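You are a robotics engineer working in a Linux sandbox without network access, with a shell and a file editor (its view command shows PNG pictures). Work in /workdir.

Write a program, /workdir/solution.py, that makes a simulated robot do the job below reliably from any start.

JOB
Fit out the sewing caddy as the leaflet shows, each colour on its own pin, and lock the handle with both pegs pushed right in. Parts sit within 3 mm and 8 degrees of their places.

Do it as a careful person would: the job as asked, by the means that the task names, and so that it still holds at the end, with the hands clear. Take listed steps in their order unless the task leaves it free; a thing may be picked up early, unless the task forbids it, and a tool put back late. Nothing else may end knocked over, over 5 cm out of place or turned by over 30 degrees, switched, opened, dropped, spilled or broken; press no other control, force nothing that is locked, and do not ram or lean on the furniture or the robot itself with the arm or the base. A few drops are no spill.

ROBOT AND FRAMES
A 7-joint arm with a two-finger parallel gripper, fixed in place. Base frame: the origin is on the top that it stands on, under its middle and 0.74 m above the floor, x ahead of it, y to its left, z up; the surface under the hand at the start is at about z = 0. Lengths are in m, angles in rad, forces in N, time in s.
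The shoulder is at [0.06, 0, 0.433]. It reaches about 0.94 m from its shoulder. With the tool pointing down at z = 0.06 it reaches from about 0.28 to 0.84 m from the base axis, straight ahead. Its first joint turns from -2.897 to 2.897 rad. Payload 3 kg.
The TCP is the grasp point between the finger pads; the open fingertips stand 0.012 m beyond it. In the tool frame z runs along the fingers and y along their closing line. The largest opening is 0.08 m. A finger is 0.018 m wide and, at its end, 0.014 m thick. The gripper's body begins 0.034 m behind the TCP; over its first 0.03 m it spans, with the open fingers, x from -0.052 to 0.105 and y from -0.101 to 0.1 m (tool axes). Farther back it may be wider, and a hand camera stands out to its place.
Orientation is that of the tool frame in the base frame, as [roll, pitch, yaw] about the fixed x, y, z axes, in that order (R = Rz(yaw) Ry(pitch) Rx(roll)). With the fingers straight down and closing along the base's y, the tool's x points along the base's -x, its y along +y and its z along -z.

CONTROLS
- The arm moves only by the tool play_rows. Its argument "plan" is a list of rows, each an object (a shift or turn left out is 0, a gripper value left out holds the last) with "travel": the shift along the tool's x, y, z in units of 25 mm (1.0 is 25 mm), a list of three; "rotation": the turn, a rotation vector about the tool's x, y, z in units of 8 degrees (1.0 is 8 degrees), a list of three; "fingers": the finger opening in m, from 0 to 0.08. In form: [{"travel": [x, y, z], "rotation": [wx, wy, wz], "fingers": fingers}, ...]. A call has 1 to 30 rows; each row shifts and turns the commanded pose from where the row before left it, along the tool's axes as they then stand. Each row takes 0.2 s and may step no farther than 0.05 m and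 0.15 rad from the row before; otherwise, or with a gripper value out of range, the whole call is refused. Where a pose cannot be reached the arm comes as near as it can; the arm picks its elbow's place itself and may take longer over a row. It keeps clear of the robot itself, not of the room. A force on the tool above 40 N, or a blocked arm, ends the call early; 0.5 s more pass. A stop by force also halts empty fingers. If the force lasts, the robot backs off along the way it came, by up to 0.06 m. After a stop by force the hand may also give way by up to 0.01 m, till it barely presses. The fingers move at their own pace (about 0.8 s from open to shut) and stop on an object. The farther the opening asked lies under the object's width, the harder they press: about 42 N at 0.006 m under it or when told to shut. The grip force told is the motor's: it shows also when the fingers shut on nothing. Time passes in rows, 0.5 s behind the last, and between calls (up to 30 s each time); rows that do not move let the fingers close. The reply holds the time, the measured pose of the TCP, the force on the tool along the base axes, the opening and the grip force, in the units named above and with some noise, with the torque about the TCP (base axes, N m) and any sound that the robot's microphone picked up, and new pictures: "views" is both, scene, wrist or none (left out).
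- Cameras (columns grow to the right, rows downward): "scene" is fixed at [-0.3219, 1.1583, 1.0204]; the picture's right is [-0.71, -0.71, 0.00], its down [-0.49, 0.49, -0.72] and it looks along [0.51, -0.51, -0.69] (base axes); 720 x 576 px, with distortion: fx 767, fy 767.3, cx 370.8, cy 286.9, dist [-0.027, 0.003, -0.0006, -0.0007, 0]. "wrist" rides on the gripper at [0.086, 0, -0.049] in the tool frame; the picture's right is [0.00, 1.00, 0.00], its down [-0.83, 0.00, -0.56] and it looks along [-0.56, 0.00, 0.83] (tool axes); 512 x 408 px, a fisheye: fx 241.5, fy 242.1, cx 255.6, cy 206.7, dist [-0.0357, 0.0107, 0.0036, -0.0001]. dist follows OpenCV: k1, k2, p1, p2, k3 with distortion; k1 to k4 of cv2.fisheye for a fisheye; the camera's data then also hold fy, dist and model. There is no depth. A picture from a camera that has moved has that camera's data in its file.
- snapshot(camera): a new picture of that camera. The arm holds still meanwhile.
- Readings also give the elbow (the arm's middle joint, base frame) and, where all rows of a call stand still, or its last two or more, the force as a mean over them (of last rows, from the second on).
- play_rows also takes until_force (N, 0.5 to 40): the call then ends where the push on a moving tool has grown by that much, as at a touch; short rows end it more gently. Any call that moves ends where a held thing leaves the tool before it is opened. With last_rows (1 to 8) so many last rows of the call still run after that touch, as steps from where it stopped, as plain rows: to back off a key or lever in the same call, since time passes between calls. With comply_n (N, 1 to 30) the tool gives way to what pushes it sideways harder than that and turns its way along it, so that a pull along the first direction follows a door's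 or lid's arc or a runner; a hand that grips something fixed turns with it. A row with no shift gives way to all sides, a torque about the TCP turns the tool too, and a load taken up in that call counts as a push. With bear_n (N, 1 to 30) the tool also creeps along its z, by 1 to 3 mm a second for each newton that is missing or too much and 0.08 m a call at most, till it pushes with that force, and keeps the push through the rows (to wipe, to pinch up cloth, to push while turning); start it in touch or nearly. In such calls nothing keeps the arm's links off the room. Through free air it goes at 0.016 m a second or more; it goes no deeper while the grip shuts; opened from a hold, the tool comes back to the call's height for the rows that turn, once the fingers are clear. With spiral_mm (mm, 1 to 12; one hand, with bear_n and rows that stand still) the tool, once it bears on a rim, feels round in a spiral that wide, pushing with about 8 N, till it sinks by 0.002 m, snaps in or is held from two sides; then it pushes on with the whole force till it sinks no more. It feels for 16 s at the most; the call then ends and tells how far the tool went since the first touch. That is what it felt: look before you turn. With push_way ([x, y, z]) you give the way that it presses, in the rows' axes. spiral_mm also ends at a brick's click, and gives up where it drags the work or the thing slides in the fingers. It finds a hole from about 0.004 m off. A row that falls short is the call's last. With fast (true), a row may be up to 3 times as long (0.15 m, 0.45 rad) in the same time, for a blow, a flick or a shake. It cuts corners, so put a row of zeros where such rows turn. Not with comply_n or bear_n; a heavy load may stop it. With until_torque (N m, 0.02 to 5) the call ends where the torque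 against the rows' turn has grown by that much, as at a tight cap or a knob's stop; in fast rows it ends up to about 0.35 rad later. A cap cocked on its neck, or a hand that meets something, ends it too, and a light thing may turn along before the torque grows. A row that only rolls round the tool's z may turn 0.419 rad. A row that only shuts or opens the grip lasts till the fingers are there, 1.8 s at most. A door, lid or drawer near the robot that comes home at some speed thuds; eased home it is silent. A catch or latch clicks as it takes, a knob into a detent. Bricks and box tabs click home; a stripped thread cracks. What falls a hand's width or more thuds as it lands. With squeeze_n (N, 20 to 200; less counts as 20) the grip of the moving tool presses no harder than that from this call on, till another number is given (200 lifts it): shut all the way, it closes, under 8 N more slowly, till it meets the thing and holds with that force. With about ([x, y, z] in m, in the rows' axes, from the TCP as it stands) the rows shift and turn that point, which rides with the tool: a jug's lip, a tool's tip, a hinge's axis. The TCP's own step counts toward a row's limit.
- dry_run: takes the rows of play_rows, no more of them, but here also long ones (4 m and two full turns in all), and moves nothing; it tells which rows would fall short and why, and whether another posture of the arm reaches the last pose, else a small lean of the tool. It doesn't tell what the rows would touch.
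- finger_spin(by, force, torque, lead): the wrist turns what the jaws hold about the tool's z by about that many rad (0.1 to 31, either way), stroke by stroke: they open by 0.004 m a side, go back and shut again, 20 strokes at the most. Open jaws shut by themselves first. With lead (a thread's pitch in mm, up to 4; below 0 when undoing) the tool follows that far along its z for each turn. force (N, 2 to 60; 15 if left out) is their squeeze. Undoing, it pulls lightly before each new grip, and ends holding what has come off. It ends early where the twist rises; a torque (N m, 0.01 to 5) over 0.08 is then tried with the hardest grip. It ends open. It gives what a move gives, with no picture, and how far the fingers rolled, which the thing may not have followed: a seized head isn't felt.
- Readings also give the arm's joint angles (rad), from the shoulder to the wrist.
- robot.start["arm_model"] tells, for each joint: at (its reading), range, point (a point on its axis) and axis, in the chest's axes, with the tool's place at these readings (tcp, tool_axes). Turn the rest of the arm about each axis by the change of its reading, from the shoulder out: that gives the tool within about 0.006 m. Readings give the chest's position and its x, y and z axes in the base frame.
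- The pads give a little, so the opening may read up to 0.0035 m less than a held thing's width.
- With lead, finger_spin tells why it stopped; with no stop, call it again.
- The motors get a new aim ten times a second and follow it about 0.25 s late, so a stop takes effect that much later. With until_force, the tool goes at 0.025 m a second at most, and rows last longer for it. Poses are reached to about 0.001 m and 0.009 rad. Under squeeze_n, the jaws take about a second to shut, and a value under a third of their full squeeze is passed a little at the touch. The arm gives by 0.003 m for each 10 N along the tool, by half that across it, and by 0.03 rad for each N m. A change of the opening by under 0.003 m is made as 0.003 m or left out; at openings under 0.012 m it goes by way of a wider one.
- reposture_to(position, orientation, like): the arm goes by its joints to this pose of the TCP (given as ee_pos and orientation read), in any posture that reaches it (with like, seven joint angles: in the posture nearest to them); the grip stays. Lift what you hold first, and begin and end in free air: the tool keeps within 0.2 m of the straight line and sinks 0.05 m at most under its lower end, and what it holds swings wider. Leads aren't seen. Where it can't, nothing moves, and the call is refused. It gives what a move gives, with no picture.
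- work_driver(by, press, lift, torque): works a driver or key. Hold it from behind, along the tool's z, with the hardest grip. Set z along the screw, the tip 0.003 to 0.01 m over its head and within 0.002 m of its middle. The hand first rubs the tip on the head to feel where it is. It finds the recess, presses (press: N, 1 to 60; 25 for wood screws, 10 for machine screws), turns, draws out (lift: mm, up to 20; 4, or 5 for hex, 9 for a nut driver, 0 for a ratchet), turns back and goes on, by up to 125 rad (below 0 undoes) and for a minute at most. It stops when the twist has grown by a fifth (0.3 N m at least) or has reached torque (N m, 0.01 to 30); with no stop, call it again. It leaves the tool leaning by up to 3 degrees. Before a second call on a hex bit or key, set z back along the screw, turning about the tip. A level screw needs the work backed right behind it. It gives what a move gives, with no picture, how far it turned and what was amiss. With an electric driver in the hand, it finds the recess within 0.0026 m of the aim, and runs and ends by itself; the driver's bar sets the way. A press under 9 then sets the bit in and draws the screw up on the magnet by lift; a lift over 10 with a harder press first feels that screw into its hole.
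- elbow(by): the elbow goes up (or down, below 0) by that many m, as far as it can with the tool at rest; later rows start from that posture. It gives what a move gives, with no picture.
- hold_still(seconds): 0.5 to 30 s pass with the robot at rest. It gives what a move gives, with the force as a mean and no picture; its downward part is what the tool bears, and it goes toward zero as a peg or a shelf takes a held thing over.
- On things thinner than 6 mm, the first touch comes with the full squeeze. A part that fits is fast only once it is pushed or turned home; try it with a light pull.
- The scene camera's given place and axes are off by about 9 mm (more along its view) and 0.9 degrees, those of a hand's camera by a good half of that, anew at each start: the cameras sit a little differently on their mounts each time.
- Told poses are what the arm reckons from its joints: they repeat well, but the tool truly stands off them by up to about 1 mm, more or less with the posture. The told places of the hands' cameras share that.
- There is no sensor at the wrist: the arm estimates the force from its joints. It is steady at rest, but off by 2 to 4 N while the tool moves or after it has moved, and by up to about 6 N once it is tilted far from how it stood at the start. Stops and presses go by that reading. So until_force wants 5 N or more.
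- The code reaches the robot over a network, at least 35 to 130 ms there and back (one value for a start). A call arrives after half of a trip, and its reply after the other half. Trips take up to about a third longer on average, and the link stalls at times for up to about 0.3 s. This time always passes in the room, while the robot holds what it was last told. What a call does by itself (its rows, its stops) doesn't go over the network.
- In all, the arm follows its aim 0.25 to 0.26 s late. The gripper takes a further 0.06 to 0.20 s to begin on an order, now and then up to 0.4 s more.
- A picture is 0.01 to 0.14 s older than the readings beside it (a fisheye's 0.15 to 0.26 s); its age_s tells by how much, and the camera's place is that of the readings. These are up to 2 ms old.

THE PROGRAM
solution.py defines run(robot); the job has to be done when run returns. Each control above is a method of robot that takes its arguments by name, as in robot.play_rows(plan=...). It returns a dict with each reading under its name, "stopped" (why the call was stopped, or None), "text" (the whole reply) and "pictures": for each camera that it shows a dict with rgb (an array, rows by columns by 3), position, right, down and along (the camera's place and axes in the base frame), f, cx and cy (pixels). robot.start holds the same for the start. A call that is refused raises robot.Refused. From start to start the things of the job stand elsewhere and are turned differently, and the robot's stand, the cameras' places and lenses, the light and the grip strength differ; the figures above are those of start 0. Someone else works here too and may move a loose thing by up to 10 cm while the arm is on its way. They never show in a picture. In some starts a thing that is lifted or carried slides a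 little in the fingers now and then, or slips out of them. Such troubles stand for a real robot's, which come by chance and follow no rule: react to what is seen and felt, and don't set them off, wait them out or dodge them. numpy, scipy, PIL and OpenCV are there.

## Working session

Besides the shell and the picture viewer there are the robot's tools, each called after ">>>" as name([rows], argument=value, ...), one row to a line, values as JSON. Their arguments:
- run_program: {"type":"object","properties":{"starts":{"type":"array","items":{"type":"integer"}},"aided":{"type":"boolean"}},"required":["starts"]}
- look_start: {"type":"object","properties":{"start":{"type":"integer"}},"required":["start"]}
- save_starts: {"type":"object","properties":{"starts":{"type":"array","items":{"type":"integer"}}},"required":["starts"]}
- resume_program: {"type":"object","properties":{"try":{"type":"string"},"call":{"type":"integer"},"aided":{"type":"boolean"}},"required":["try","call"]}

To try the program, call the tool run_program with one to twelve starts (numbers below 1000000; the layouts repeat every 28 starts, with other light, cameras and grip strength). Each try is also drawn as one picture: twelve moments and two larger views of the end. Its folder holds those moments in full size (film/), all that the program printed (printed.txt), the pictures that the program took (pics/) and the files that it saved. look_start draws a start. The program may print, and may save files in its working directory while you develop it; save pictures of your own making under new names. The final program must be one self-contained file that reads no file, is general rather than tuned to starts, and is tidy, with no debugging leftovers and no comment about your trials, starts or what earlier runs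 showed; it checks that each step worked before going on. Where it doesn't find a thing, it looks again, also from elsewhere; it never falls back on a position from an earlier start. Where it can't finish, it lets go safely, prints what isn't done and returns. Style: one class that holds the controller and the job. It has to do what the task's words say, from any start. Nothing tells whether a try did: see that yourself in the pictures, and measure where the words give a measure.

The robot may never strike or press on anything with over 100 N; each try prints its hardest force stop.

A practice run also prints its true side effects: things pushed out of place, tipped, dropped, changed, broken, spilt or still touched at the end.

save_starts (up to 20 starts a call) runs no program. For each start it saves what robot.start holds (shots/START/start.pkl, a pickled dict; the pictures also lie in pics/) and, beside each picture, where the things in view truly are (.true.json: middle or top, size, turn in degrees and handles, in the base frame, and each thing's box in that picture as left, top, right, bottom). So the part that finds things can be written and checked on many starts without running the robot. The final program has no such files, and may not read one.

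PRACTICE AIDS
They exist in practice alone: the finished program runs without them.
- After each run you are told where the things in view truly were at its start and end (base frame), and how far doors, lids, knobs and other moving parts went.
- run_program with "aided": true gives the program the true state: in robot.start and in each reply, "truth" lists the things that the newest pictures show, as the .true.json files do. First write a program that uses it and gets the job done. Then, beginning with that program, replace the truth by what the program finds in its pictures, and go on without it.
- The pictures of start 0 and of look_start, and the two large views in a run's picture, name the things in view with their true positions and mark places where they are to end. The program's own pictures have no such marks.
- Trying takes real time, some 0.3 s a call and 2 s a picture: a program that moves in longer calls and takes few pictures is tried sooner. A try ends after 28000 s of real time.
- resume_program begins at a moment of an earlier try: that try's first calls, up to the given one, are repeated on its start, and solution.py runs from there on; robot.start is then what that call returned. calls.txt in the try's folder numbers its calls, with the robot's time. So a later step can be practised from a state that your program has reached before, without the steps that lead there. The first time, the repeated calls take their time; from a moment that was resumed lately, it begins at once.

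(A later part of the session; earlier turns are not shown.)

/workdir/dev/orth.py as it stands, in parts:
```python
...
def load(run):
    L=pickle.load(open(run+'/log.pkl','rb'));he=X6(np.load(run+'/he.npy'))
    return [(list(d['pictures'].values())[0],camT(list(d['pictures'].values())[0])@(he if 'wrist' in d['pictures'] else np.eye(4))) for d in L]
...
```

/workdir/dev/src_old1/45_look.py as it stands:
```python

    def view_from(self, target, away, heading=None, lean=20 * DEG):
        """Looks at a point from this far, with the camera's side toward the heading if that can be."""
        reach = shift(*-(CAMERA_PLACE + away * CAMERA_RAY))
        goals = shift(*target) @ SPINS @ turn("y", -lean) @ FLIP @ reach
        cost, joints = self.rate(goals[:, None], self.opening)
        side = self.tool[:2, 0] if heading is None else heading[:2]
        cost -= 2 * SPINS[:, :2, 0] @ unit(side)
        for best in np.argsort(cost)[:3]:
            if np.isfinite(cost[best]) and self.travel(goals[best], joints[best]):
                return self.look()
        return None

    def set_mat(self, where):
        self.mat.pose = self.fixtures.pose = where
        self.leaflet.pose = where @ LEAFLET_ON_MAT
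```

```bash
cd /workdir/dev/src; cat 40_fit.py 42_find.py
```

```text
    # ------------------------------------------------------------ seeing

    def view_of(self, picture, on_hand=True):
        """Prepares a picture. For the hand's camera, its told place and the tool's reading are averaged."""
        light = cv2.GaussianBlur((picture["rgb"].astype(np.float32) / 255) ** GAMMA, (0, 0), 0.6)
        tool = blend(self.tool, told_camera(picture) @ inverse(self.told_mount), 0.5) if on_hand else self.tool
        tones = tones_of(light)
        if on_hand not in self.tints:
            self.tints[on_hand] = mat_tone(tones)
        return SimpleNamespace(
            lens=picture, light=light, tones=tones - self.tints[on_hand], grain=grain_of(light), on_hand=on_hand,
            tool=tool, opening=self.opening, nudge=np.zeros(6),
            slack=slack(0.2, 0.2, 0.07, 0.07) if on_hand else slack(10, 15, 1, 1))

    def look(self):
        """A picture of the hand's camera, taken at rest."""
        self.play([{}] * 2, views="wrist")
        return self.view_of(self.reply["pictures"]["wrist"])

    def camera(self, view):
        return (view.tool @ self.mount if view.on_hand else told_camera(view.lens)) @ twist(view.nudge)

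    @staticmethod
    def placed(item, view):
        return view.tool @ item.pose if item.held else item.pose

    def in_sight(self, points, view):
        """Which points lie in the picture and behind no known thing."""
        camera, lens = self.camera(view), view.lens
        pixels, eye = project(lens, camera, points), camera[:3, 3]
        seen = ((pixels > 4) & (pixels < np.array(view.light.shape[1::-1]) - 5)).all(1)
        if view.on_hand:
            seen &= norm(pixels - (lens["cx"], lens["cy"]), axis=1) < 1.01 * lens["f"]
        screens = [(other.shape, self.placed(other, view)) for other in self.things
                   if other.pose is not None and other is not self.table and other is not self.rests]
        for shape, where in screens + [(BODY, view.tool), (fingers(view.opening), view.tool)]:
            rays = points[seen] - eye
            seen[seen] = cast(shape, where, eye, unit(rays))[0] > norm(rays, axis=1) - 1.5 * MM
        return seen

    def edges(self, item, view, spacing=3.5):
        """The visible points and directions of a thing's outline, about `spacing` pixels apart."""
        where, eye = self.placed(item, view), self.camera(view)[:3, 3]
        away = max(norm(apply(where, item.shape.middle) - eye), 1.2 * item.shape.radius)
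        points, tangents = outline(item.shape, where, eye, spacing * away / view.lens["f"])
        points = apply(where, points)
        seen = self.in_sight(points, view)
        return points[seen], tangents[seen] @ where[:3, :3].T

    def match(self, view, camera, points, tangents, reach):
        """Finds the best edge within `reach` pixels across each outline point.

        Gives how far it is, how that changes as the point moves, and how much it is to be trusted.
        """
        pixels = project(view.lens, camera, points)
        spans = (project(view.lens, camera, points[:, None] + 1e-6 * np.eye(3)) - pixels[:, None]) / 1e-6
        ways = unit((spans * tangents[..., None]).sum(1))
        normals = ways[:, ::-1] * (1, -1)
        ticks = np.arange(-reach - 1, reach + 1.01, 0.5)
        lines = pixels[:, None] + ticks[:, None] * normals[:, None]
        profile = sum(sample(view.light, lines + side * ways[:, None]) for side in (-1.2, 0, 1.2)) / 3
        profile /= (profile.mean((1, 2), keepdims=True) + 0.003) ** 0.7
        slope = norm(profile[:, 2:] - profile[:, :-2], axis=2)
        before, peak, after = slope[:, :-2], slope[:, 1:-1], slope[:, 2:]
        merit = peak * (peak >= before) * (peak > after) * np.exp(-2 * (ticks[2:-2] / reach) ** 2)
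        best = np.arange(len(points)), merit.argmax(1)
        between = 0.25 * (before - after)[best] / ((before - 2 * peak + after)[best] - 1e-9)
        offsets = ticks[2:-2][best[1]] + np.clip(between, -0.5, 0.5)
        trust = np.clip((peak[best] - 0.04) / 0.16, 0, 1) * (merit[best] > 0) / (1 + (4 * offsets / reach) ** 2)
        return offsets, (spans * normals[:, None]).sum(2), trust

    def refine(self, slacks, views, reaches=(4, 3, 2, 1.5), calibrate=False):
        """Fits things, given as pairs with their slack, to the edges in the views.

        With `calibrate`, the place of the hand's camera is fitted too, helped by the finger pads.
        """
        sigma = np.concatenate([given for _, given in slacks] + [view.slack for view in views]
                               + [slack(6, 8, 0.7, 0.7) if calibrate else FIXED])
        moved = np.array([np.zeros(6) for _ in slacks] + [view.nudge for view in views] + [np.zeros(6)])
        for reach in reaches:
            normal, pull = np.diag(sigma ** -2), -moved.ravel() / sigma ** 2
            pivots = [pose(place=apply(item.pose, item.shape.middle)) for item, _ in slacks]
            for j, view in enumerate(views, len(slacks)):
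                marks = [(*self.edges(item, view), i, item.held) for i, (item, _) in enumerate(slacks)]
                if calibrate and view.on_hand:
                    points, tangents = pad_edges(view.opening)
                    marks.append((apply(view.tool, points), tangents @ view.tool[:3, :3].T, None, True))
                for points, tangents, i, held in marks:
                    camera = view.tool @ self.mount if held and view.on_hand else self.camera(view)
                    offsets, slopes, trust = self.match(view, camera, points, tangents, reach)
                    jacobian = np.zeros((len(points), len(moved), 6))
                    if i is not None:
                        jacobian[:, i] = levers(view.tool @ pivots[i] if held else pivots[i], points, slopes)
                    jacobian[:, j] = -levers(camera, points, slopes) * (not held)
                    jacobian[:, -1] = -levers(camera, points, slopes) * view.on_hand
                    jacobian = jacobian.reshape(-1, len(sigma))
                    normal += jacobian.T @ (jacobian * trust[:, None])
                    pull += jacobian.T @ (trust * offsets)
            steps = np.linalg.solve(normal, pull).reshape(-1, 6)
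            moved += steps
            for (item, _), pivot, step in zip(slacks, pivots, steps):
                item.pose = pivot @ twist(step) @ inverse(pivot) @ item.pose
            for view, nudge in zip(views, moved[len(slacks):]):
                view.nudge = nudge.copy()
            self.mount = self.mount @ twist(steps[-1])

    # ------------------------------------------------------------ finding

    def colour_match(self, item, view, offsets):
        """How well a thing's faces show their colours, less what shows of its own colour around it."""
        camera, where, shape = self.camera(view), self.placed(item, view), item.shape
        eye, middle = camera[:3, 3], apply(where, shape.middle)
        rays = unit(apply(along(middle - eye, middle), DISC * shape.radius) - eye)
        depth, faces = cast(shape, where, eye, rays)
        spots = eye + rays * np.where(faces < 0, norm(middle - eye), depth)[:, None]
        seen = self.in_sight(spots, view)
        spots, faces, rays = spots[seen], faces[seen], rays[seen]
        if shape is THIMBLE:
            dull = mirrored(shape, where, spots, faces, rays)[:, 2] < 0
            faces[dull & (np.array(shape.colours)[faces] == "shine")] = -1
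        tones = sample(view.tones, project(view.lens, camera, spots + offsets[:, None]))
        colours = np.array([COLOURS[name] for name in shape.colours])
        inside = likeness(tones[:, faces >= 0], colours[faces[faces >= 0]]).sum(1)
        beside = likeness(tones[:, faces < 0], np.array(COLOURS[item.mark[0]])).sum(1) if item.mark else 0
        return inside / ((faces >= 0).sum() + beside + 1)

    def agreement(self, item, views, offsets=np.zeros((1, 3)), by_edges=0.5):
        """How well the views show the thing, from 0 to 1, with its pose shifted by each of the offsets."""
        edge, colour, count = np.zeros(len(offsets)), np.zeros(len(offsets)), 0
        for view in views:
            points, tangents = self.edges(item, view, max(2.5, 60 * item.shape.radius))
            if len(points) > 4:
                camera = self.camera(view)
                ahead, pixels = (project(view.lens, camera, points + step * tangents) for step in (1e-5, 0))
                dx, dy = unit(ahead - pixels).T
                grain = sample(view.grain, project(view.lens, camera, points + offsets[:, None]))
                edge += (grain * np.c_[dx * dx - dy * dy, 2 * dx * dy]).sum((1, 2))
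                colour += self.colour_match(item, view, offsets) * len(points)
                count += len(points)
        item.shown = count
        return np.maximum(edge, 0) ** by_edges * colour ** (1 - by_edges) / (count + 6 * len(views))

    def best_of(self, item, views, guesses, step, layers=(0,), keep=3):
        """Tries the guesses, each shifted over a grid of this step, and gives the best poses."""
        offsets = np.array(list(product(range(-3, 4), range(-3, 4), layers))) * step
        tried = []
        for item.pose in guesses:
            scores = self.agreement(item, views, offsets)
            tried.append((scores.max(), shift(*offsets[scores.argmax()]) @ item.pose))
        return [where for _, where in sorted(tried, key=lambda pair: -pair[0])[:keep]]

    def polish(self, item, views, guesses, freedom):
        """Fits the thing from each guess and keeps the best; gives its agreement."""
        fitted = []
        for item.pose in guesses:
            self.refine([(item, freedom)], views, (5, 4, 3, 2))
            fitted.append((self.agreement(item, views)[0], item.pose))
        score, item.pose = max(fitted, key=lambda pair: pair[0])
        return score

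    def ground_plan(self, views, heights):
        """Level grids round the robot, and a function that tells how the views agree on a colour there."""
        grid = np.stack(np.meshgrid(*GROUND, heights, indexing="ij"), -1)
        points, sightings, voters = grid.reshape(-1, 3), [], np.full(grid.size // 3, 0.5)
        within = self.mat.pose is None or distance(WORKPLACE, self.mat.pose, points) < 0
        for view in views:
            camera = self.camera(view)
            near = np.flatnonzero(within & (norm(points - camera[:3, 3], axis=1) < (0.55 if view.on_hand else 3)))
            near = near[self.in_sight(points[near], view)]
            sightings.append((near, sample(view.tones, project(view.lens, camera, points[near]))))
            voters[near] += 1

        def votes(colour):
            total = np.zeros(len(points))
            for seen, tones in sightings:
                total[seen] += likeness(tones, np.array(COLOURS[colour]))
            return (total / voters).reshape(grid.shape[:3]).max(2)

        return grid[:, :, 0] * (1, 1, 0), votes

    def find_oblong(self, views, colour, half, height):
        """The two poses, a half turn apart, of the oblong that is most of this colour and least of the table's."""
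        grid, votes = self.ground_plan(views, [height])
        evidence, fits = votes(colour) - 0.7 * votes("table") - 0.05, []
        ticks = np.arange(-round(norm(half) / CELL), round(norm(half) / CELL) + 1) * CELL
        window = np.dstack(np.meshgrid(ticks, ticks, indexing="ij"))
        for spin in (turn("z", angle) for angle in np.arange(0, 180, 1.5) * DEG):
            sums = cv2.filter2D(evidence, -1, (np.abs(window @ spin[:2, :2]) < half).all(2).astype(float))
            fits.append((sums.max(), shift(*grid.reshape(-1, 3)[sums.argmax()]) @ spin))
        return max(fits, key=lambda fit: fit[0])[1] @ HALF_TURNS

    def find_mat(self, views):
        """Finds the mat and, by the leaflet on it, which way it faces; gives the lesser agreement."""
        self.set_mat(None)
        fits = []
        for where in self.find_oblong(views, "mat", MAT.boxes[1, 1, :2], MAT_TOP * MM):
            self.set_mat(where)
            fits.append((min(self.agreement(item, views, by_edges=0)[0] for item in (self.mat, self.leaflet)), where))
        score, where = max(fits, key=lambda fit: fit[0])
        self.set_mat(where)
        return score

    def set_mat(self, where):
        self.mat.pose = self.table.pose = self.rests.pose = where
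        self.leaflet.pose = None if where is None else where @ LEAFLET_ON_MAT

    def find_caddy(self, views):
        self.caddy.pose = None
        self.follow_caddy()
        places = self.find_oblong(views, "felt", CADDY.boxes[0, 1, :2], (MAT_TOP + FLOOR) * MM)
        guesses = [shift(z=7.5 * MM) @ place @ turn("z", k * DEG) for place in places for k in (-3, 0, 3)]
        if self.polish(self.caddy, views, self.best_of(self.caddy, views, guesses, 3 * MM), slack(5, 3, 2, 3)) < SEEN:
            self.caddy.pose = None
        self.follow_caddy()

    def follow_caddy(self):
        for part in self.parts:
            if part.fitted is not None:
                part.pose = None if self.caddy.pose is None else self.caddy.pose @ part.fitted

    def find_pads(self, views):
        """Sets the hand's camera roughly, so that the dark pads show where they should."""
        ticks = np.arange(-15, 15.1, 1.5) * MM
        offsets, contrast = np.array(list(product(ticks, repeat=3))), 0
        for view in views:
            points = pad_edges(view.opening)[0] - offsets[:, None]
            outer, inner = (sample(view.tones[..., 2], project(view.lens, self.mount, points + side * PAD_NORMALS))
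                            for side in SIDES)
            contrast = contrast + (outer - inner).mean(1)
        self.mount = shift(*offsets[contrast.argmax()]) @ self.mount
        self.refine([], views, (3, 2), calibrate=True)

    def ground(self, points):
        """How high the table, the mat, its rests or the caddy are at these points."""
        eye = points.mean(0) + 3 * UP
        rays = unit(points - eye)
        return eye[2] + rays[:, 2] * np.min([cast(item.shape, item.pose, eye, rays)[0]
                                             for item in (self.table, self.mat, self.rests, self.caddy)], 0)

    def rested(self, part, axis, place):
        """The pose of a small part with its axis that way, its mark over the place and its foot on the ground."""
        where = along(axis, place - part.mark[1] * MM * axis)
        return shift(z=self.ground(place[None])[0] - apply(where, part.points)[:, 2].min()) @ where

    def blobs(self, part, grid, votes):
        """The places where a small part's colour shows most as a patch of its size, clear of known things."""
        votes, size = cv2.GaussianBlur(votes(part.mark[0]), (0, 0), 0.7), round(part.shape.radius / CELL) + 1
        ring = cv2.circle(np.zeros((2 * size + 1,) * 2, np.uint8), (size, size), size, 1)
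        votes, places = (votes - 0.85 * cv2.dilate(votes, ring)).ravel(), grid.reshape(-1, 3)
        columns = places + np.arange(0.012, 0.1, 0.015)[:, None, None] * UP
        for other in self.obstacles():
            if other.name not in ("table", "mat", "rests", "caddy"):
                votes[distance(other.shape, other.pose, columns, 0.01).min(0) < 4 * MM] = 0
        for _ in range(5):
            best = votes.argmax()
            yield places[best], votes[best]
            votes[norm(places - places[best], axis=1) < 18 * MM] = 0

    def fit_small(self, part, views, place):
        """Fits a small part in any attitude that it could keep at this place; gives its agreement."""
        level = np.ptp(self.ground(place + part.shape.radius * SPINS[:, :3, 0])) < 2 * MM
        guesses = [self.rested(part, axis, place) for axis in ATTITUDES[:2 + len(SPINS) if level else None]]
        fits = []
        for guess in self.best_of(part, views, guesses, 2.5 * MM, (-1.5, 0, 1.5), keep=4):
            score, axis = self.polish(part, views, [guess], LOOSE), part.pose[:3, 2]
            if abs(axis[2]) > np.cos((30 if level else 6) * DEG):
                middle = apply(part.pose, (0, 0, part.mark[1] * MM))
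                score = self.polish(part, views, [self.rested(part, UP * np.sign(axis[2]), middle)], RESTING)
            elif abs(axis[2]) > 0.25:
                score *= 0.6 if level else 0.9
            fits.append((score, part.pose))
        score, part.pose = max(fits, key=lambda fit: fit[0])
        return score

    def find_small(self, part, views, plan):
        fits = []
        for place, strength in self.blobs(part, *plan):
            if fits and (fits[-1][0] > SURE or strength < 0.25 * fits[0][2]):
                break
            fits.append((self.fit_small(part, views, place), part.pose, strength))
        part.fits = fits
        score, part.pose, _ = max(fits, key=lambda fit: fit[0] * max(fit[2], 0) ** 0.2)
        return score

    def find_long(self, part, views):
        """Finds a divider or the handle where it last was or, at first, in its rest."""
        guess = self.mat.pose @ part.rest if part.last is None else part.last
        guesses = self.best_of(part, views, [guess @ turn("z", k * DEG) for k in (-4, -2, 0, 2, 4)], 2.5 * MM, keep=2)
        return self.polish(part, views, guesses, slack(2, 0.5, 1, 2))

    def find_parts(self, parts, views):
        """Finds these parts in the views; those that don't show are left without a pose."""
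        for part in parts:
            part.pose = None
        plan = self.ground_plan(views, np.array([12, 25, 45, 70]) * MM)
        for part in sorted(parts, key=lambda part: -part.shape.radius):
            part.score = score = self.find_small(part, views, plan) if part.mark else self.find_long(part, views)
            part.sure = score > SURE and abs(part.pose[2, 2]) > 0.99 and part.shape is not THIMBLE
            part.pose, part.last = (part.pose, part.pose) if score > SEEN else (None, part.last)

    def track(self, item, view, ways, freedom):
        """Refits a thing that may have slid a little along these ways; gives its agreement."""
        offsets = np.array(list(product(range(-5, 6), repeat=len(ways)))) @ ways * 2 * MM
        scores = self.agreement(item, [view], offsets @ view.tool[:3, :3].T if item.held else offsets)
        if scores.max() > 1.3 * scores[norm(offsets, axis=1) < 2.1 * MM].max():
            item.pose = shift(*offsets[scores.argmax()]) @ item.pose
        self.refine([(item, freedom)], [view], (5, 3, 2, 1.5))
        return self.agreement(item, [view])[0]
```

```bash
cd /workdir/dev/src; cat 45_look.py 50_plan.py 60_hand.py 70_job.py
```

```text
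    # ------------------------------------------------------------ looking round

    def look_at(self, target, away, side, slope):
        """A list of one picture of the point, from that side of the mat; empty if the hand can't get there."""
        ray = (self.mat.pose @ turn("z", side * DEG) @ turn("y", slope * DEG))[:3, 2]
        goals = along(-ray, target + away * ray) @ SPINS @ inverse(GAZE)
        cost, joints = self.rate(goals[:, None], self.opening)
        cost += 0.15 * np.abs(joints - self.joints).max(1)
        for best in np.argsort(cost)[:3]:
            if np.isfinite(cost[best]) and (route := self.route(goals[best], joints[best])):
                self.follow(route)
                return [self.look()]
        return []

    def look_round(self, target, away):
        return [view for side in (-45, 45, 135, 225)
                for view in self.look_at(target, away, side, 30) or self.look_at(target, away + 0.03, side, 10)]

    def tour(self):
        """Pictures of the whole workplace; the fingers' changing gap helps to place the camera."""
        views = []
        for ((x, y), away, side, slope), opening in zip(TOUR, TOUR_OPENINGS):
            if abs(opening - self.opening) > 5 * MM:
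                self.grip(opening)
            views += self.look_at(apply(self.mat.pose, (x * MM, y * MM, 0.02)), away * MM, side, slope)
        require(len(views) > 3, "the hand cannot get round the mat")
        return views

    def locate_mat(self):
        """Finds the mat in the scene's picture, with the arm moved aside if need be."""
        picture = self.robot.start["pictures"]["scene"]
        for aside in (0.25, -0.25, 0, None):
            self.tints.clear()
            if self.find_mat([self.view_of(picture, on_hand=False)]) > 0.12:
                return
            self.set_mat(None)
            require(aside is not None, "the mat is not to be seen")
            goal = shift(*HUB) @ shift(0, aside, 0.4) @ turn("y", np.pi)
            self.travel(goal, self.postures(goal[None])[0][0])
            picture = self.robot.snapshot(camera="scene")["pictures"]["scene"]

    def survey(self):
        """Finds the mat, the caddy and the parts, and learns how the hand's camera sits."""
        self.locate_mat()
        for part in self.parts:
            part.pose = None if part.mark else self.mat.pose @ part.rest
        views = self.tour()
        self.find_pads(views)
        require(self.find_mat(views) > 0.12, "the mat is not to be seen from the hand")
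        guesses = [self.mat.pose @ turn("z", k * DEG) for k in (-1, 0, 1)]
        self.polish(self.mat, views, self.best_of(self.mat, views, guesses, 3 * MM, keep=1), slack(5, 0.3, 0.1, 1))
        self.set_mat(self.mat.pose)
        self.find_caddy(views)
        require(self.caddy.pose is not None, "the caddy is not to be seen")
        self.refine([(self.caddy, slack(3, 2, 2, 1))], views, (4, 3, 2, 1.5), calibrate=True)
        self.find_parts(self.parts, views)

    def lose(self, part, why):
        part.last, part.pose, part.sure = part.pose, None, False
        raise RuntimeError(f"the {part.name} {why}")

    def search(self, part):
        """Looks closely round a part's last place, and all over if it isn't there."""
        if part.last is not None:
            self.grip(0.08)
            target = apply(part.last, part.shape.middle) * (1, 1, 0) + 0.02 * UP
            self.find_parts([part], self.look_round(target, 0.14 + part.shape.radius if part.pose is not None else 0.22))
        if part.pose is None:
            self.find_parts([part], self.tour())
        require(part.pose is not None, f"the {part.name} is not to be seen")

    def check_caddy(self, view):
        """Refits the caddy, or finds it anew if it has been moved."""
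        last = self.caddy.pose
        if self.track(self.caddy, view, np.eye(3)[:2], STEADY) < SEEN:
            self.find_caddy(self.look_round(last[:3, 3], 0.33))
            self.caddy.pose = last if self.caddy.pose is None else self.caddy.pose
            self.follow_caddy()
            raise RuntimeError("the caddy was not where it had been")
        self.follow_caddy()

    # ------------------------------------------------------------ planning

    def best_way(self, part, places, paths, opening, extra=0):
        cost, joints = self.rate(np.stack(paths, 1), opening, part)
        best = np.argmin(cost + extra)
        return Way((cost + extra)[best], places[best], paths[0][best], joints[best])

    def best_pick(self, part, hold):
        """The best way to take the part with a hold, which is the tool's pose in the part's frame.

        A divider may be rocked a little in its rests, which lets the hand lean off what is near.
        """
        places, extra = part.pose @ part.alike, 0
        if "divider" in part.name:
            places, extra = (part.pose @ ROCKS[:, None] @ part.alike).reshape(-1, 4, 4), np.arange(6) > 1
        goals = places @ hold
        backs = [goals @ shift(z=-HOVER * share) for share in (1, 0.5, 0.2)]
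        return self.best_way(part, places, [*backs, shift(z=0.04) @ goals, goals], part.width + PLAY, extra)

    def best_place(self, part, hold, places, entry, opening=None):
        """The best of the places to bring the part to, coming along its z from beyond the entry."""
        goals = places @ hold
        backs = [places @ shift(z=back) @ hold for back in (entry + 12 * MM, entry / 2)]
        return self.best_way(part, places, [*backs, shift(z=0.04) @ backs[0], goals @ shift(z=-0.03), goals],
                             part.width + PLAY / 2 if opening is None else opening)

    def plan(self, part, places, entry):
        """The hold that best serves both to take the part and to bring it to one of the places."""
        holds = [(0.4 * rank, shift(x, 0, z) @ turn("x", roll) @ turn("y", lean) @ FLIP @ shift(z=-back))
                 for rank, (x, z, back, roll) in enumerate(part.holds) for lean in np.union1d(LEANS, -LEANS)]
        floors = [cost + tilt_cost(part.pose @ part.alike @ hold).min() + tilt_cost(places @ hold).min()
                  for cost, hold in holds]
        least, best = np.inf, None
        for k in np.argsort(floors):
            if floors[k] + 0.3 >= least:
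                break
            cost, hold = holds[k]
            pick = self.best_pick(part, hold)
            if cost + pick.cost < least:
                cost += pick.cost + self.best_place(part, hold, places, entry).cost
                if cost < least:
                    least, best = cost, (hold, pick)
        self.least = least
        return best

    def seats(self, part):
        """The poses that the part is to be brought to. A peg stops short, for the hand to clear the handle."""
        return self.caddy.pose @ part.seat @ shift(z=10 * MM * (part.shape is PEG)) @ part.alike[:len(SPINS)]

    def free_places(self, part, stands):
        """Poses on the mat in one of these attitudes, where the part is most out of the way."""
        stands = np.array([shift(z=-apply(stand, part.points)[:, 2].min()) @ stand for stand in stands])
        headings = SPINS[:1] if part.mark else SPINS[:12:2]
        spots = (self.mat.pose @ SPOTS[:, None] @ headings).reshape(-1, 4, 4)
        points = apply(spots, part.points[::len(part.points) // 60])
        on_mat = distance(MAT, self.mat.pose, points * (1, 1, 0) + 7 * MM * UP).max(1) < 0
        merit = np.where(on_mat, 0, -np.inf)
        for other in self.obstacles():
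            if other is not part and other is not self.mat and other is not self.table:
                ample = 0.03 if other is self.rests or other is self.leaflet else 0.13
                room = distance(other.shape, other.pose, points, ample).min(1)
                merit -= np.where(room > 6 * MM, (1 - room / ample) ** 2 * ample, np.inf)
        best = [k for k in np.argsort(-merit)[:40:4] if np.isfinite(merit[k])]
        require(best, f"there is no room to put the {part.name} down")
        turns = SPINS[::2] if part.mark else HALF_TURNS
        return (spots[best, None, None] @ turns[:, None] @ stands).reshape(-1, 4, 4)

    # ------------------------------------------------------------ handling

    def take(self, part, hold, pick):
        """Picks the part up, after a last look at it."""
        variant = inverse(part.pose) @ pick.where
        self.grip(part.width + PLAY + 6 * MM * (abs(hold[2, 1]) > 0.1))
        self.travel(pick.first, pick.joints)
        if self.track(part, self.look(), np.eye(3)[:2], RESTING) < SEEN:
            self.lose(part, "is not where it had been")
        goal = part.pose @ variant @ hold
        self.move(goal @ shift(z=-HOVER / 2), rest=1)
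        if not self.feel(goal, 2 * MM, until_force=8) and gap(self.tool, goal)[0] > 3 * MM:
            self.lose(part, "cannot be got at")
        self.grip(0)
        if not -4.5 * MM < self.opening - part.width < 7 * MM:
            self.lose(part, "did not come between the fingers")
        part.pose = twist(untwist(inverse(self.tool) @ goal) * (1, 0, 1, 0, 1, 0)) @ inverse(hold)
        part.held = True
        self.move(shift(z=25 * MM) @ self.tool, pace=3 * MM, rest=0)

    def let_go(self, part):
        part.pose, part.held = self.tool @ part.pose, False

    def release(self, part):
        self.let_go(part)
        self.grip(self.opening + PLAY / 2 + 2 * MM)
        self.move(self.tool @ shift(z=-40 * MM), pace=4 * MM)

    def check_hold(self, part, view):
        require(self.track(part, view, np.eye(3)[::2], IN_HAND) > SEEN, f"the {part.name} sits badly in the fingers")

    def insert(self, part):
        """Carries the part to its seat and puts it in, feeling round if it meets a rim."""
        way = self.best_place(part, inverse(part.pose), self.seats(part), part.entry)
        require(np.isfinite(way.cost), f"the hand cannot bring the {part.name} to its seat")
        self.travel(way.first, way.joints)
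        seat = inverse(self.caddy.pose) @ way.where
        entry = part.entry - (inverse(part.seat) @ seat)[2, 3]

        def goal(back, aside=(0, 0)):
            return self.caddy.pose @ seat @ shift(*aside, back) @ inverse(part.pose)

        for aside in [None, *PROBES]:
            view = self.look()
            self.check_caddy(view)
            self.check_hold(part, view)
            if aside is None:
                self.move(goal(entry + 4 * MM), pace=2 * MM)
                continue
            self.move(goal(entry + 3 * MM, aside), pace=2 * MM)
            self.feel(goal(-1 * MM, aside), 1.5 * MM, until_force=8)
            if (inverse(self.caddy.pose @ seat) @ self.tool @ part.pose)[2, 3] < max(entry - 8 * MM, entry / 2):
                return self.release(part)
            self.move(goal(entry + 4 * MM, aside), pace=2 * MM)
        raise RuntimeError(f"the {part.name} does not go in")

    def set_down(self, part, places):
        """Stands the held part at one of the places."""
        way = self.best_place(part, inverse(part.pose), places, 5 * MM)
        require(np.isfinite(way.cost), f"the hand cannot put the {part.name} down")
        self.travel(shift(z=20 * MM) @ way.where @ inverse(part.pose), way.joints)
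        self.track(part, self.look(), np.eye(3)[::2], IN_HAND)
        goal = way.where @ inverse(part.pose)
        self.move(shift(z=8 * MM) @ goal, pace=3 * MM)
        self.feel(shift(z=-1.5 * MM) @ goal, 1 * MM, until_force=6)
        self.release(part)
        part.pose = part.last = way.where
        part.sure = False

    def press(self, part):
        """Pushes a part that has started in its seat home, with the shut fingertips."""
        seats, top = self.caddy.pose @ part.seat @ SPINS, part.points[:, 2].max()
        holds = [shift(z=top) @ turn("y", lean) @ FLIP @ shift(8 * MM * np.sign(lean), 0, -11 * MM)
                 for lean in np.union1d(LEANS, -LEANS)]
        back = self.off_seat(part)[1]
        way, hold = min(((self.best_place(part, hold, seats, back, 0), hold) for hold in holds),
                        key=lambda pair: pair[0].cost)
        require(np.isfinite(way.cost), f"the fingers cannot get behind the {part.name}")
        self.grip(0)
        self.travel(way.first, way.joints)
        self.move(way.where @ shift(z=back + 4 * MM) @ hold, pace=3 * MM)
        self.feel(way.where @ shift(z=-2.5 * MM) @ hold, 1 * MM, until_force=15)
        self.move(way.first, pace=3 * MM)
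        self.grip(0.06)
        self.move(self.tool @ shift(z=-30 * MM))

    def off_seat(self, part):
        """How far the part's middle is beside its seat and back from it, and how far it is tilted."""
        where = inverse(self.caddy.pose @ part.seat) @ part.pose
        offset = apply(where, part.shape.middle) - part.shape.middle
        tilt = min(slant(axis) for axis in (where @ part.alike)[:, :3, 2])
        return norm(offset[:2]), offset[2], tilt if part.mark else max(tilt, np.arccos(min(abs(where[0, 0]), 1)))

    def check_seat(self, part):
        """Measures how the part that was just let go sits."""
        view = self.look()
        self.check_caddy(view)
        seat = self.caddy.pose @ part.seat
        part.pose = seat @ part.alike[np.argmin([gap(seat @ other, part.pose)[1] for other in part.alike])]
        axis = seat[:3, 2]
        part.pose = shift(*axis * 4 * MM) @ part.pose
        freedom = np.r_[0.4 * MM + 3 * MM * np.abs(axis), [2 * DEG] * 3]
        offsets = np.arange(-4, part.entry / MM)[:, None] * MM * axis
        part.pose = shift(*offsets[self.agreement(part, [view], offsets).argmax()]) @ part.pose
        if self.polish(part, [view], [part.pose], freedom) < SEEN:
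            self.lose(part, "is not in its seat")

    # ------------------------------------------------------------ the job

    def shift_aside(self, part, stands):
        """Moves a part to a free place, in one of these attitudes; tells whether there was a way."""
        places = self.free_places(part, stands)
        plan = self.plan(part, places, 5 * MM)
        if plan:
            self.take(part, *plan)
            self.set_down(part, places)
        return bool(plan)

    def make_way(self, part):
        """Moves off the one loose part that keeps the hand from this one."""
        loose = [other for other in self.parts if other is not part and other.fitted is None and other.pose is not None]
        for other in sorted(loose, key=lambda other: gap(other.pose, part.pose)[0] - other.shape.radius)[:3]:
            where, other.pose = other.pose, None
            helps = self.plan(part, self.seats(part), part.entry)
            other.pose = where
            if helps and self.shift_aside(other, [np.eye(4)]):
                self.search(other)
                return True
        return False

    def turn_over(self, part):
        """Stands a small part up, or nearly; one that is upside down is laid on its side first."""
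        tilt = slant(part.pose[:3, 2])
        return bool(part.mark) and any(
            self.shift_aside(part, [turn("y", angle * DEG * side) for side in SIDES])
            for angle in (0, 10, 18, 90) if angle * DEG < tilt - 30 * DEG)

    def advance(self, part):
        """Does the next thing that the part needs; tells whether it then is home."""
        if not part.sure:
            self.search(part)
            part.sure = True
        beside, back, tilt = self.off_seat(part)
        if beside > 3 * MM or tilt > 8 * DEG or back > part.entry - 2 * MM:
            plan = self.plan(part, self.seats(part), part.entry)
            if not plan:
                require(self.turn_over(part) or self.make_way(part), f"there is no way to grasp the {part.name}")
                return False
            self.take(part, *plan)
            self.insert(part)
        else:
            self.press(part)
        self.check_seat(part)
        beside, back, tilt = self.off_seat(part)
        return beside < 2.5 * MM and back < (1 if part.shape is PEG else 1.8) * MM and tilt < 6 * DEG

    def recover(self):
        """Gets the hand free after a mishap, putting down what it holds."""
        for part in self.in_hand():
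            self.set_down(part, self.free_places(part, [np.eye(4)]))
        if self.tool[2, 3] < 0.15:
            self.grip(self.opening + PLAY)
            self.feel(self.tool @ shift(z=-40 * MM), 4 * MM)

    def install(self, part):
        """Gets one part into its seat, starting afresh after each mishap."""
        self.whim = 0
        for _ in range(ATTEMPTS):
            try:
                if self.advance(part):
                    part.fitted = inverse(self.caddy.pose) @ part.pose
                    return True
            except RuntimeError as mishap:
                print(f"{part.name}: {mishap}")
                self.whim += 0.7
                self.recover()
        return False

    def run(self):
        self.survey()
        for part in self.parts:
            if not self.install(part):
                break


def run(robot):
    CaddyFitter(robot).run()
```

```bash
cd /workdir/dev; cat devtail.py; echo ------; cat lib.py; echo ------; cat fake.py; echo -----; cat ov.py
```

```text
import pickle, time
np.set_printoptions(precision=2,suppress=True,linewidth=200)
def fmt(T): 
    return np.r_[T[:3,3]*1e3,np.degrees(Rotation.from_matrix(T[:3,:3]).as_euler('xyz'))]
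def mat_from_truth(T):
    g={t['name']:t for t in T}
    l=np.array(g['long divider']['centre']);h=np.array(g['carrying handle']['centre'])
    yaw=np.arctan2(*(h-l)[1::-1])-np.arctan2(-105,-338)
    return shift(l[0],l[1],0)@turn('z',yaw)@shift(0,-0.0155,0)
def truth(r):
    T=r['truth'];return T['things'] if isinstance(T,dict) else T
def caddy_truth(T):
    c=[t for t in T if t['name']=='sewing caddy'][0]
    return shift(*c['centre'])@turn('z',c['yaw']*DEG)@shift(z=-0.033)
NAMES={'pincushion':'pincushion','steel thimble':'thimble','needle case':'needle case','wound bobbin':'bobbin','carrying handle':'handle','locking peg':'peg','long divider':'long divider','cross divider':'cross divider',**{c+' cotton reel':c+' reel' for c in PINS}}
def set_truth(F,T,only_upright=True):
    for p in F.parts:p.pose=None
    for t in T:
        if t['name'] not in NAMES or t['name']=='locking peg' or t['tilt']>1:continue
        p=[p for p in F.parts if p.name==NAMES[t['name']] and p.pose is None][0]
        p.pose=shift(*t['centre'])@turn('z',t['yaw']*DEG)@shift(*-p.shape.middle)
def trace(F,t,goal):
    r=F.reply;print('  %-7s t%.0f'%(t,r['time']),fmt(inverse(goal)@F.tool).round(1),'F',r['wrist_force'],'w %.1f'%(r['width']*1e3),(r['stopped'] or '')[:40],[k for k in r if 'sound' in k and r[k]] or '')
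CaddyFitter.trace=trace
_look=CaddyFitter.look
LOG=[]
def look(F):
    v=_look(F);LOG.append(F.reply);return v
CaddyFitter.look=look
STATES=[]
_refine=CaddyFitter.refine
def refine(F,slacks,views,*a,**k):
    _refine(F,slacks,views,*a,**k)
    STATES.append(dict(n=len(LOG)-1,tag=[i.name for i,_ in slacks],mount=F.mount,nudge=views[-1].nudge,things=[(t.pose,t.held) for t in F.things]))
CaddyFitter.refine=refine
def dump():pickle.dump((LOG,STATES),open('log.pkl','wb'))
------
import sys,glob,pickle,time,os;sys.path.insert(0,'/workdir/dev')
_src=''.join(open(f).read() for f in sorted(glob.glob('/workdir/dev/src/*.py')))
open('/workdir/dev/built.py','w').write(_src)
exec(compile(_src,'/workdir/dev/built.py','exec'))
np.set_printoptions(precision=2,suppress=True,linewidth=200)
def fmt(T): 
    return np.r_[T[:3,3]*1e3,np.degrees(Rotation.from_matrix(T[:3,:3]).as_euler('xyz'))]
def offline(start):
    return CaddyFitter(SimpleNamespace(start=start))
def draw(F,v,items,zoom=2,size=None,at=None):
    im=cv2.resize((255*(v.lens['rgb']/255.)**0.7).astype(np.uint8)[:,:,::-1],None,fx=zoom,fy=zoom,interpolation=cv2.INTER_CUBIC);U=[np.zeros((0,2))]
    for it in items:
        if it.pose is None:continue
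        P,T=F.edges(it,v,8/zoom);uv=project(v.lens,F.camera(v),P);U.append(uv)
        for u in uv:cv2.circle(im,tuple(np.round(((u+0.5)*zoom-0.5)*4).astype(int)),4,(0,255,0),-1,cv2.LINE_AA,2)
    if size:
        c=(project(v.lens,F.camera(v),at) if at is not None else np.vstack(U).mean(0) if len(np.vstack(U)) else np.zeros(2))*zoom
        return cv2.getRectSubPix(im,size if isinstance(size,tuple) else (size,size),(float(c[0]),float(c[1])))
    return im
def label(im,t): return cv2.putText(im.copy(),str(t),(4,16),0,0.5,(0,255,255),1,cv2.LINE_AA)
def show(ims,nc=1):
    h=max(i.shape[0] for i in ims);w=max(i.shape[1] for i in ims)
    ims=[cv2.copyMakeBorder(i,0,h-i.shape[0],0,w-i.shape[1],0) for i in ims]
    while len(ims)%nc: ims.append(ims[0]*0)
    cv2.imwrite('/workdir/pics/a.png',np.vstack([np.hstack(ims[i:i+nc]) for i in range(0,len(ims),nc)]))
exec(open('/workdir/dev/devtail.py').read())
SURVEYS={int(f.split('start')[1].split('/')[0]):f for f in sorted(glob.glob('/workdir/runs/00[89]_start*/log.pkl')) if 'start8' not in f}
def load(s):
    L=pickle.load(open(SURVEYS[s],'rb'));F=offline(L[0]);V=[]
    for r in L[1:]:
        F.note(r);V.append(F.view_of(r['pictures']['wrist']));V[-1].opening=r['width']
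    return F,V,L
import json
def shot(s):
    st=pickle.load(open(f'/workdir/shots/{s}/start.pkl','rb'));F=offline(st)
    T=json.load(open(glob.glob(f'/workdir/shots/{s}/pics/*scene*.true.json')[0]));T=T['things'] if isinstance(T,dict) else T
    return F,T,st
def why(F,G,opening,part=None):
    out=[]
    for nm,pts in (('palm',F.palm_points),('tips',skin(fingers(opening),4.5*MM))):
        P=apply(G,pts)
        for o in F.obstacles():
            if o is part and nm=='tips':continue
            d=distance(o.shape,o.pose,P,.02)
            if d.min()<(.008 if nm=='palm' else .002):out.append('%s/%s %.0f@%s'%(nm,o.name,d.min()*1e3,(pts[d.argmin()]*1e3).round().astype(int)))
    j,m=F.postures(G[None]);return 'm%.2f q4 %.2f '%(m[0],j[0,3])+'; '.join(out)
def replay(run):
    L,S=pickle.load(open(glob.glob(f'/workdir/runs/{run}*/log.pkl')[0],'rb'));return L,S
def restore(L,st):
    F=offline(L[0]);r=L[st['n']];F.note(r);v=F.view_of(r['pictures']['wrist']);F.mount=st['mount'];v.nudge=st['nudge'].copy()
    for t,(p,h) in zip(F.things,st['things']):t.pose,t.held=p,h
    return F,v
------
"""kinematic stand-in to catch crashes: python fake.py START"""
import sys,os,runpy,copy
from lib import *
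class Refused(Exception):pass
class Fake:
    Refused=Refused
    def __init__(s,n):
        s.F,T,st=shot(n);s.start=st;st['truth']=T;s.T=s.F.tool;s.j=s.F.joints;s.w=st['width'];s.t=0;s.n=0
    def reply(s,views=None):
        j,m=s.F.postures(s.T[None],s.j[None]);s.j=j[0];s.n+=1
        r={'orientation':list(Rotation.from_matrix(s.T[:3,:3]).as_euler('xyz')),'ee_pos':list(s.T[:3,3]),'joint angles':list(s.j),'width':s.w,'stopped':None,'time':s.t,'wrist_force':[0,0,0],'torque':[0,0,0],'gripper_force':0,'text':'','pictures':{},'truth':s.start['truth']}
        if m[0]<0:r['out of reach']=1;print('FAKE: out of reach')
        if views:
            p=dict(s.start['pictures']['wrist']);C=s.T@s.F.told_mount
            p.update(rgb=p["rgb"],position=list(C[:3,3]),right=list(C[:3,0]),down=list(C[:3,1]),along=list(C[:3,2]));r['pictures']={'wrist':p,'scene':s.start['pictures']['scene']}
        return r
    def play_rows(s,plan,views=None,**o):
        assert 1<=len(plan)<=30
        for r in plan:
            t=np.array(r.get('travel',[0,0,0]))*.025;w=np.array(r.get('rotation',[0,0,0]))*8*DEG;assert norm(t)<=.05 and norm(w)<=.15
            s.T=s.T@twist(np.r_[t,w]);s.t+=.2
            if 'fingers' in r:s.w=r['fingers'] if r['fingers']>0 else max(s.w-.011,0)
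        s.t+=.5;return s.reply(views)
    def reposture_to(s,position,orientation,like):
        s.T=pose(Rotation.from_euler('xyz',orientation).as_matrix(),position);s.j=np.array(like);s.t+=3;return s.reply()
    def hold_still(s,seconds):return s.reply()
if __name__=='__main__':
    os.makedirs('/tmp/fake',exist_ok=True);os.chdir('/tmp/fake');R=Fake(int(sys.argv[1]))
    runpy.run_path('/workdir/solution.py')['run'](R);print('calls',R.n,'time',R.t)
-----
"""ov.py RUN "indices" zoom ncol [size]: overlays of logged fits"""
from lib import *
L,S=replay(sys.argv[1])
if len(sys.argv)==2:
    print(' | '.join('%d:%s'%(i,'+'.join(s['tag'])) for i,s in enumerate(S)));sys.exit()
ims=[];zoom=float(sys.argv[3])
for k in eval(sys.argv[2]):
    F,v=restore(L,S[k]);items=[t for t in F.things if t.name in S[k]['tag']]
    if len(sys.argv)>5:
        it=items[-1];it=[t for t in F.things if t.held][0] if any(t.held for t in F.things) else it
        im=draw(F,v,items,zoom,int(sys.argv[5]),apply(F.placed(it,v),it.shape.middle))
    else:im=draw(F,v,items,zoom)[:int(340*zoom)]
    ims.append(label(im,k))
show(ims,int(sys.argv[4]))
```

```bash
cd /workdir; df -h . | tail -1; du -sh runs; ls runs/018_start5 runs/018_start5/pics | head -30; head -5 runs/018_start5/calls.txt | cut -c1-250; python -c "
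import json,glob
T=json.load(open(glob.glob('/workdir/shots/5/pics/*scene*.true.json')[0]))
print(T if not isinstance(T,dict) else T.keys())
for t in (T['things'] if isinstance(T,dict) else T):print(t)
" | cut -c1-260; cat runs/018_start5/pics/$(ls runs/018_start5/pics | grep json | sed -n 3p)
```

```text
/dev/vda        252G  2.2G   79G   3% /
568M	runs
runs/018_start5:
calls.txt
film
film.png
log.pkl
pics
printed.txt
solution.py

runs/018_start5/pics:
000_scene.json
000_scene.png
000_wrist.json
000_wrist.png
005_wrist.json
005_wrist.png
010_wrist.json
010_wrist.png
015_wrist.json
015_wrist.png
020_wrist.json
020_wrist.png
025_wrist.json
025_wrist.png
030_wrist.json
030_wrist.png
034_wrist.json
034_wrist.png
039_wrist.json
039_wrist.png
1 1.7 s play_rows
2 5.1 s reposture_to
3 6.3 s play_rows
4 7.2 s play_rows
5 8.5 s play_rows
dict_keys(['time_s', 'things'])
{'name': 'sewing caddy', 'centre': [0.5, -0.228, 0.042], 'size': [0.302, 0.18, 0.066], 'yaw': 180.0, 'tilt': 0, 'foot_top_z': [0.009, 0.075], 'box': [304, 240, 476, 406]}
{'name': 'long divider', 'centre': [0.5, -0.383, 0.027], 'size': [0.251, 0.006, 0.036], 'yaw': 180.0, 'tilt': 0, 'foot_top_z': [0.009, 0.045], 'box': [279, 230, 367, 328]}
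{'name': 'cross divider', 'centre': [0.775, -0.323, 0.027], 'size': [0.161, 0.006, 0.036], 'yaw': -90.0, 'tilt': 0, 'foot_top_z': [0.009, 0.045], 'box': [210, 372, 286, 438]}
{'name': 'cross divider', 'centre': [0.715, -0.323, 0.027], 'size': [0.161, 0.006, 0.036], 'yaw': -90.0, 'tilt': 0, 'foot_top_z': [0.009, 0.045], 'box': [236, 346, 311, 409]}
{'name': 'red cotton reel', 'centre': [0.225, -0.313, 0.035], 'size': [0.029, 0.029, 0.052], 'yaw': 180.0, 'tilt': 0, 'foot_top_z': [0.009, 0.061], 'box': [428, 191, 444, 219]}
{'name': 'orange cotton reel', 'centre': [0.301, -0.287, 0.035], 'size': [0.029, 0.029, 0.052], 'yaw': 100.0, 'tilt': 0, 'foot_top_z': [0.009, 0.061], 'box': [418, 220, 434, 248]}
{'name': 'yellow cotton reel', 'centre': [0.253, -0.386, 0.035], 'size': [0.029, 0.029, 0.052], 'yaw': 131.0, 'tilt': 0, 'foot_top_z': [0.009, 0.061], 'box': [392, 185, 407, 212]}
{'name': 'green cotton reel', 'centre': [0.414, -0.032, 0.026], 'size': [0.029, 0.029, 0.052], 'yaw': 60.0, 'tilt': 0, 'foot_top_z': [0.0, 0.052], 'box': [500, 328, 523, 358]}
{'name': 'blue cotton reel', 'centre': [0.212, -0.262, 0.035], 'size': [0.029, 0.029, 0.052], 'yaw': 0.0, 'tilt': 0, 'foot_top_z': [0.009, 0.061], 'box': [452, 199, 469, 227]}
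{'name': 'purple cotton reel', 'centre': [0.342, -0.366, 0.035], 'size': [0.029, 0.029, 0.052], 'yaw': -166.0, 'tilt': 0, 'foot_top_z': [0.009, 0.061], 'box': [375, 214, 389, 242]}
{'name': 'wound bobbin', 'centre': [0.17, -0.249, 0.015], 'size': [0.021, 0.021, 0.012], 'yaw': -82.0, 'tilt': 0, 'foot_top_z': [0.009, 0.021], 'box': [470, 205, 480, 216]}
{'name': 'pincushion', 'centre': [0.185, -0.163, 0.038], 'size': [0.046, 0.046, 0.057], 'yaw': 180.0, 'tilt': 0, 'foot_top_z': [0.009, 0.066], 'box': [496, 212, 522, 243]}
{'name': 'needle case', 'centre': [0.145, -0.349, 0.046], 'size': [0.022, 0.022, 0.074], 'yaw': 23.0, 'tilt': 0, 'foot_top_z': [0.009, 0.083], 'box': [436, 158, 449, 188]}
{'name': 'steel thimble', 'centre': [0.113, -0.254, 0.01], 'size': [0.021, 0.021, 0.023], 'yaw': 86.0, 'tilt': 92, 'foot_top_z': [-0.005, 0.025], 'box': [479, 190, 491, 202]}
{'name': 'carrying handle', 'centre': [0.838, -0.278, 0.072], 'size': [0.291, 0.016, 0.126], 'yaw': -90.0, 'tilt': 0, 'foot_top_z': [0.009, 0.135], 'box': [154, 368, 315, 516]}
{'name': 'locking peg', 'centre': [0.722, -0.111, 0.018], 'size': [0.04, 0.018, 0.018], 'yaw': 8.0, 'tilt': 9, 'foot_top_z': [0.007, 0.029], 'box': [360, 446, 378, 472]}
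{"position": [0.4886, -0.2403, 0.2802], "right": [1.0, 0.002, 0.0013], "down": [0.0016, -0.9696, 0.2446], "along": [0.0018, -0.2446, -0.9696], "f": 241.5, "cx": 255.6, "cy": 206.7, "fy": 242.1, "dist": [-0.0357, 0.0107, 0.0036, -0.0001], "model": "fisheye", "age_s": 0.2}
```

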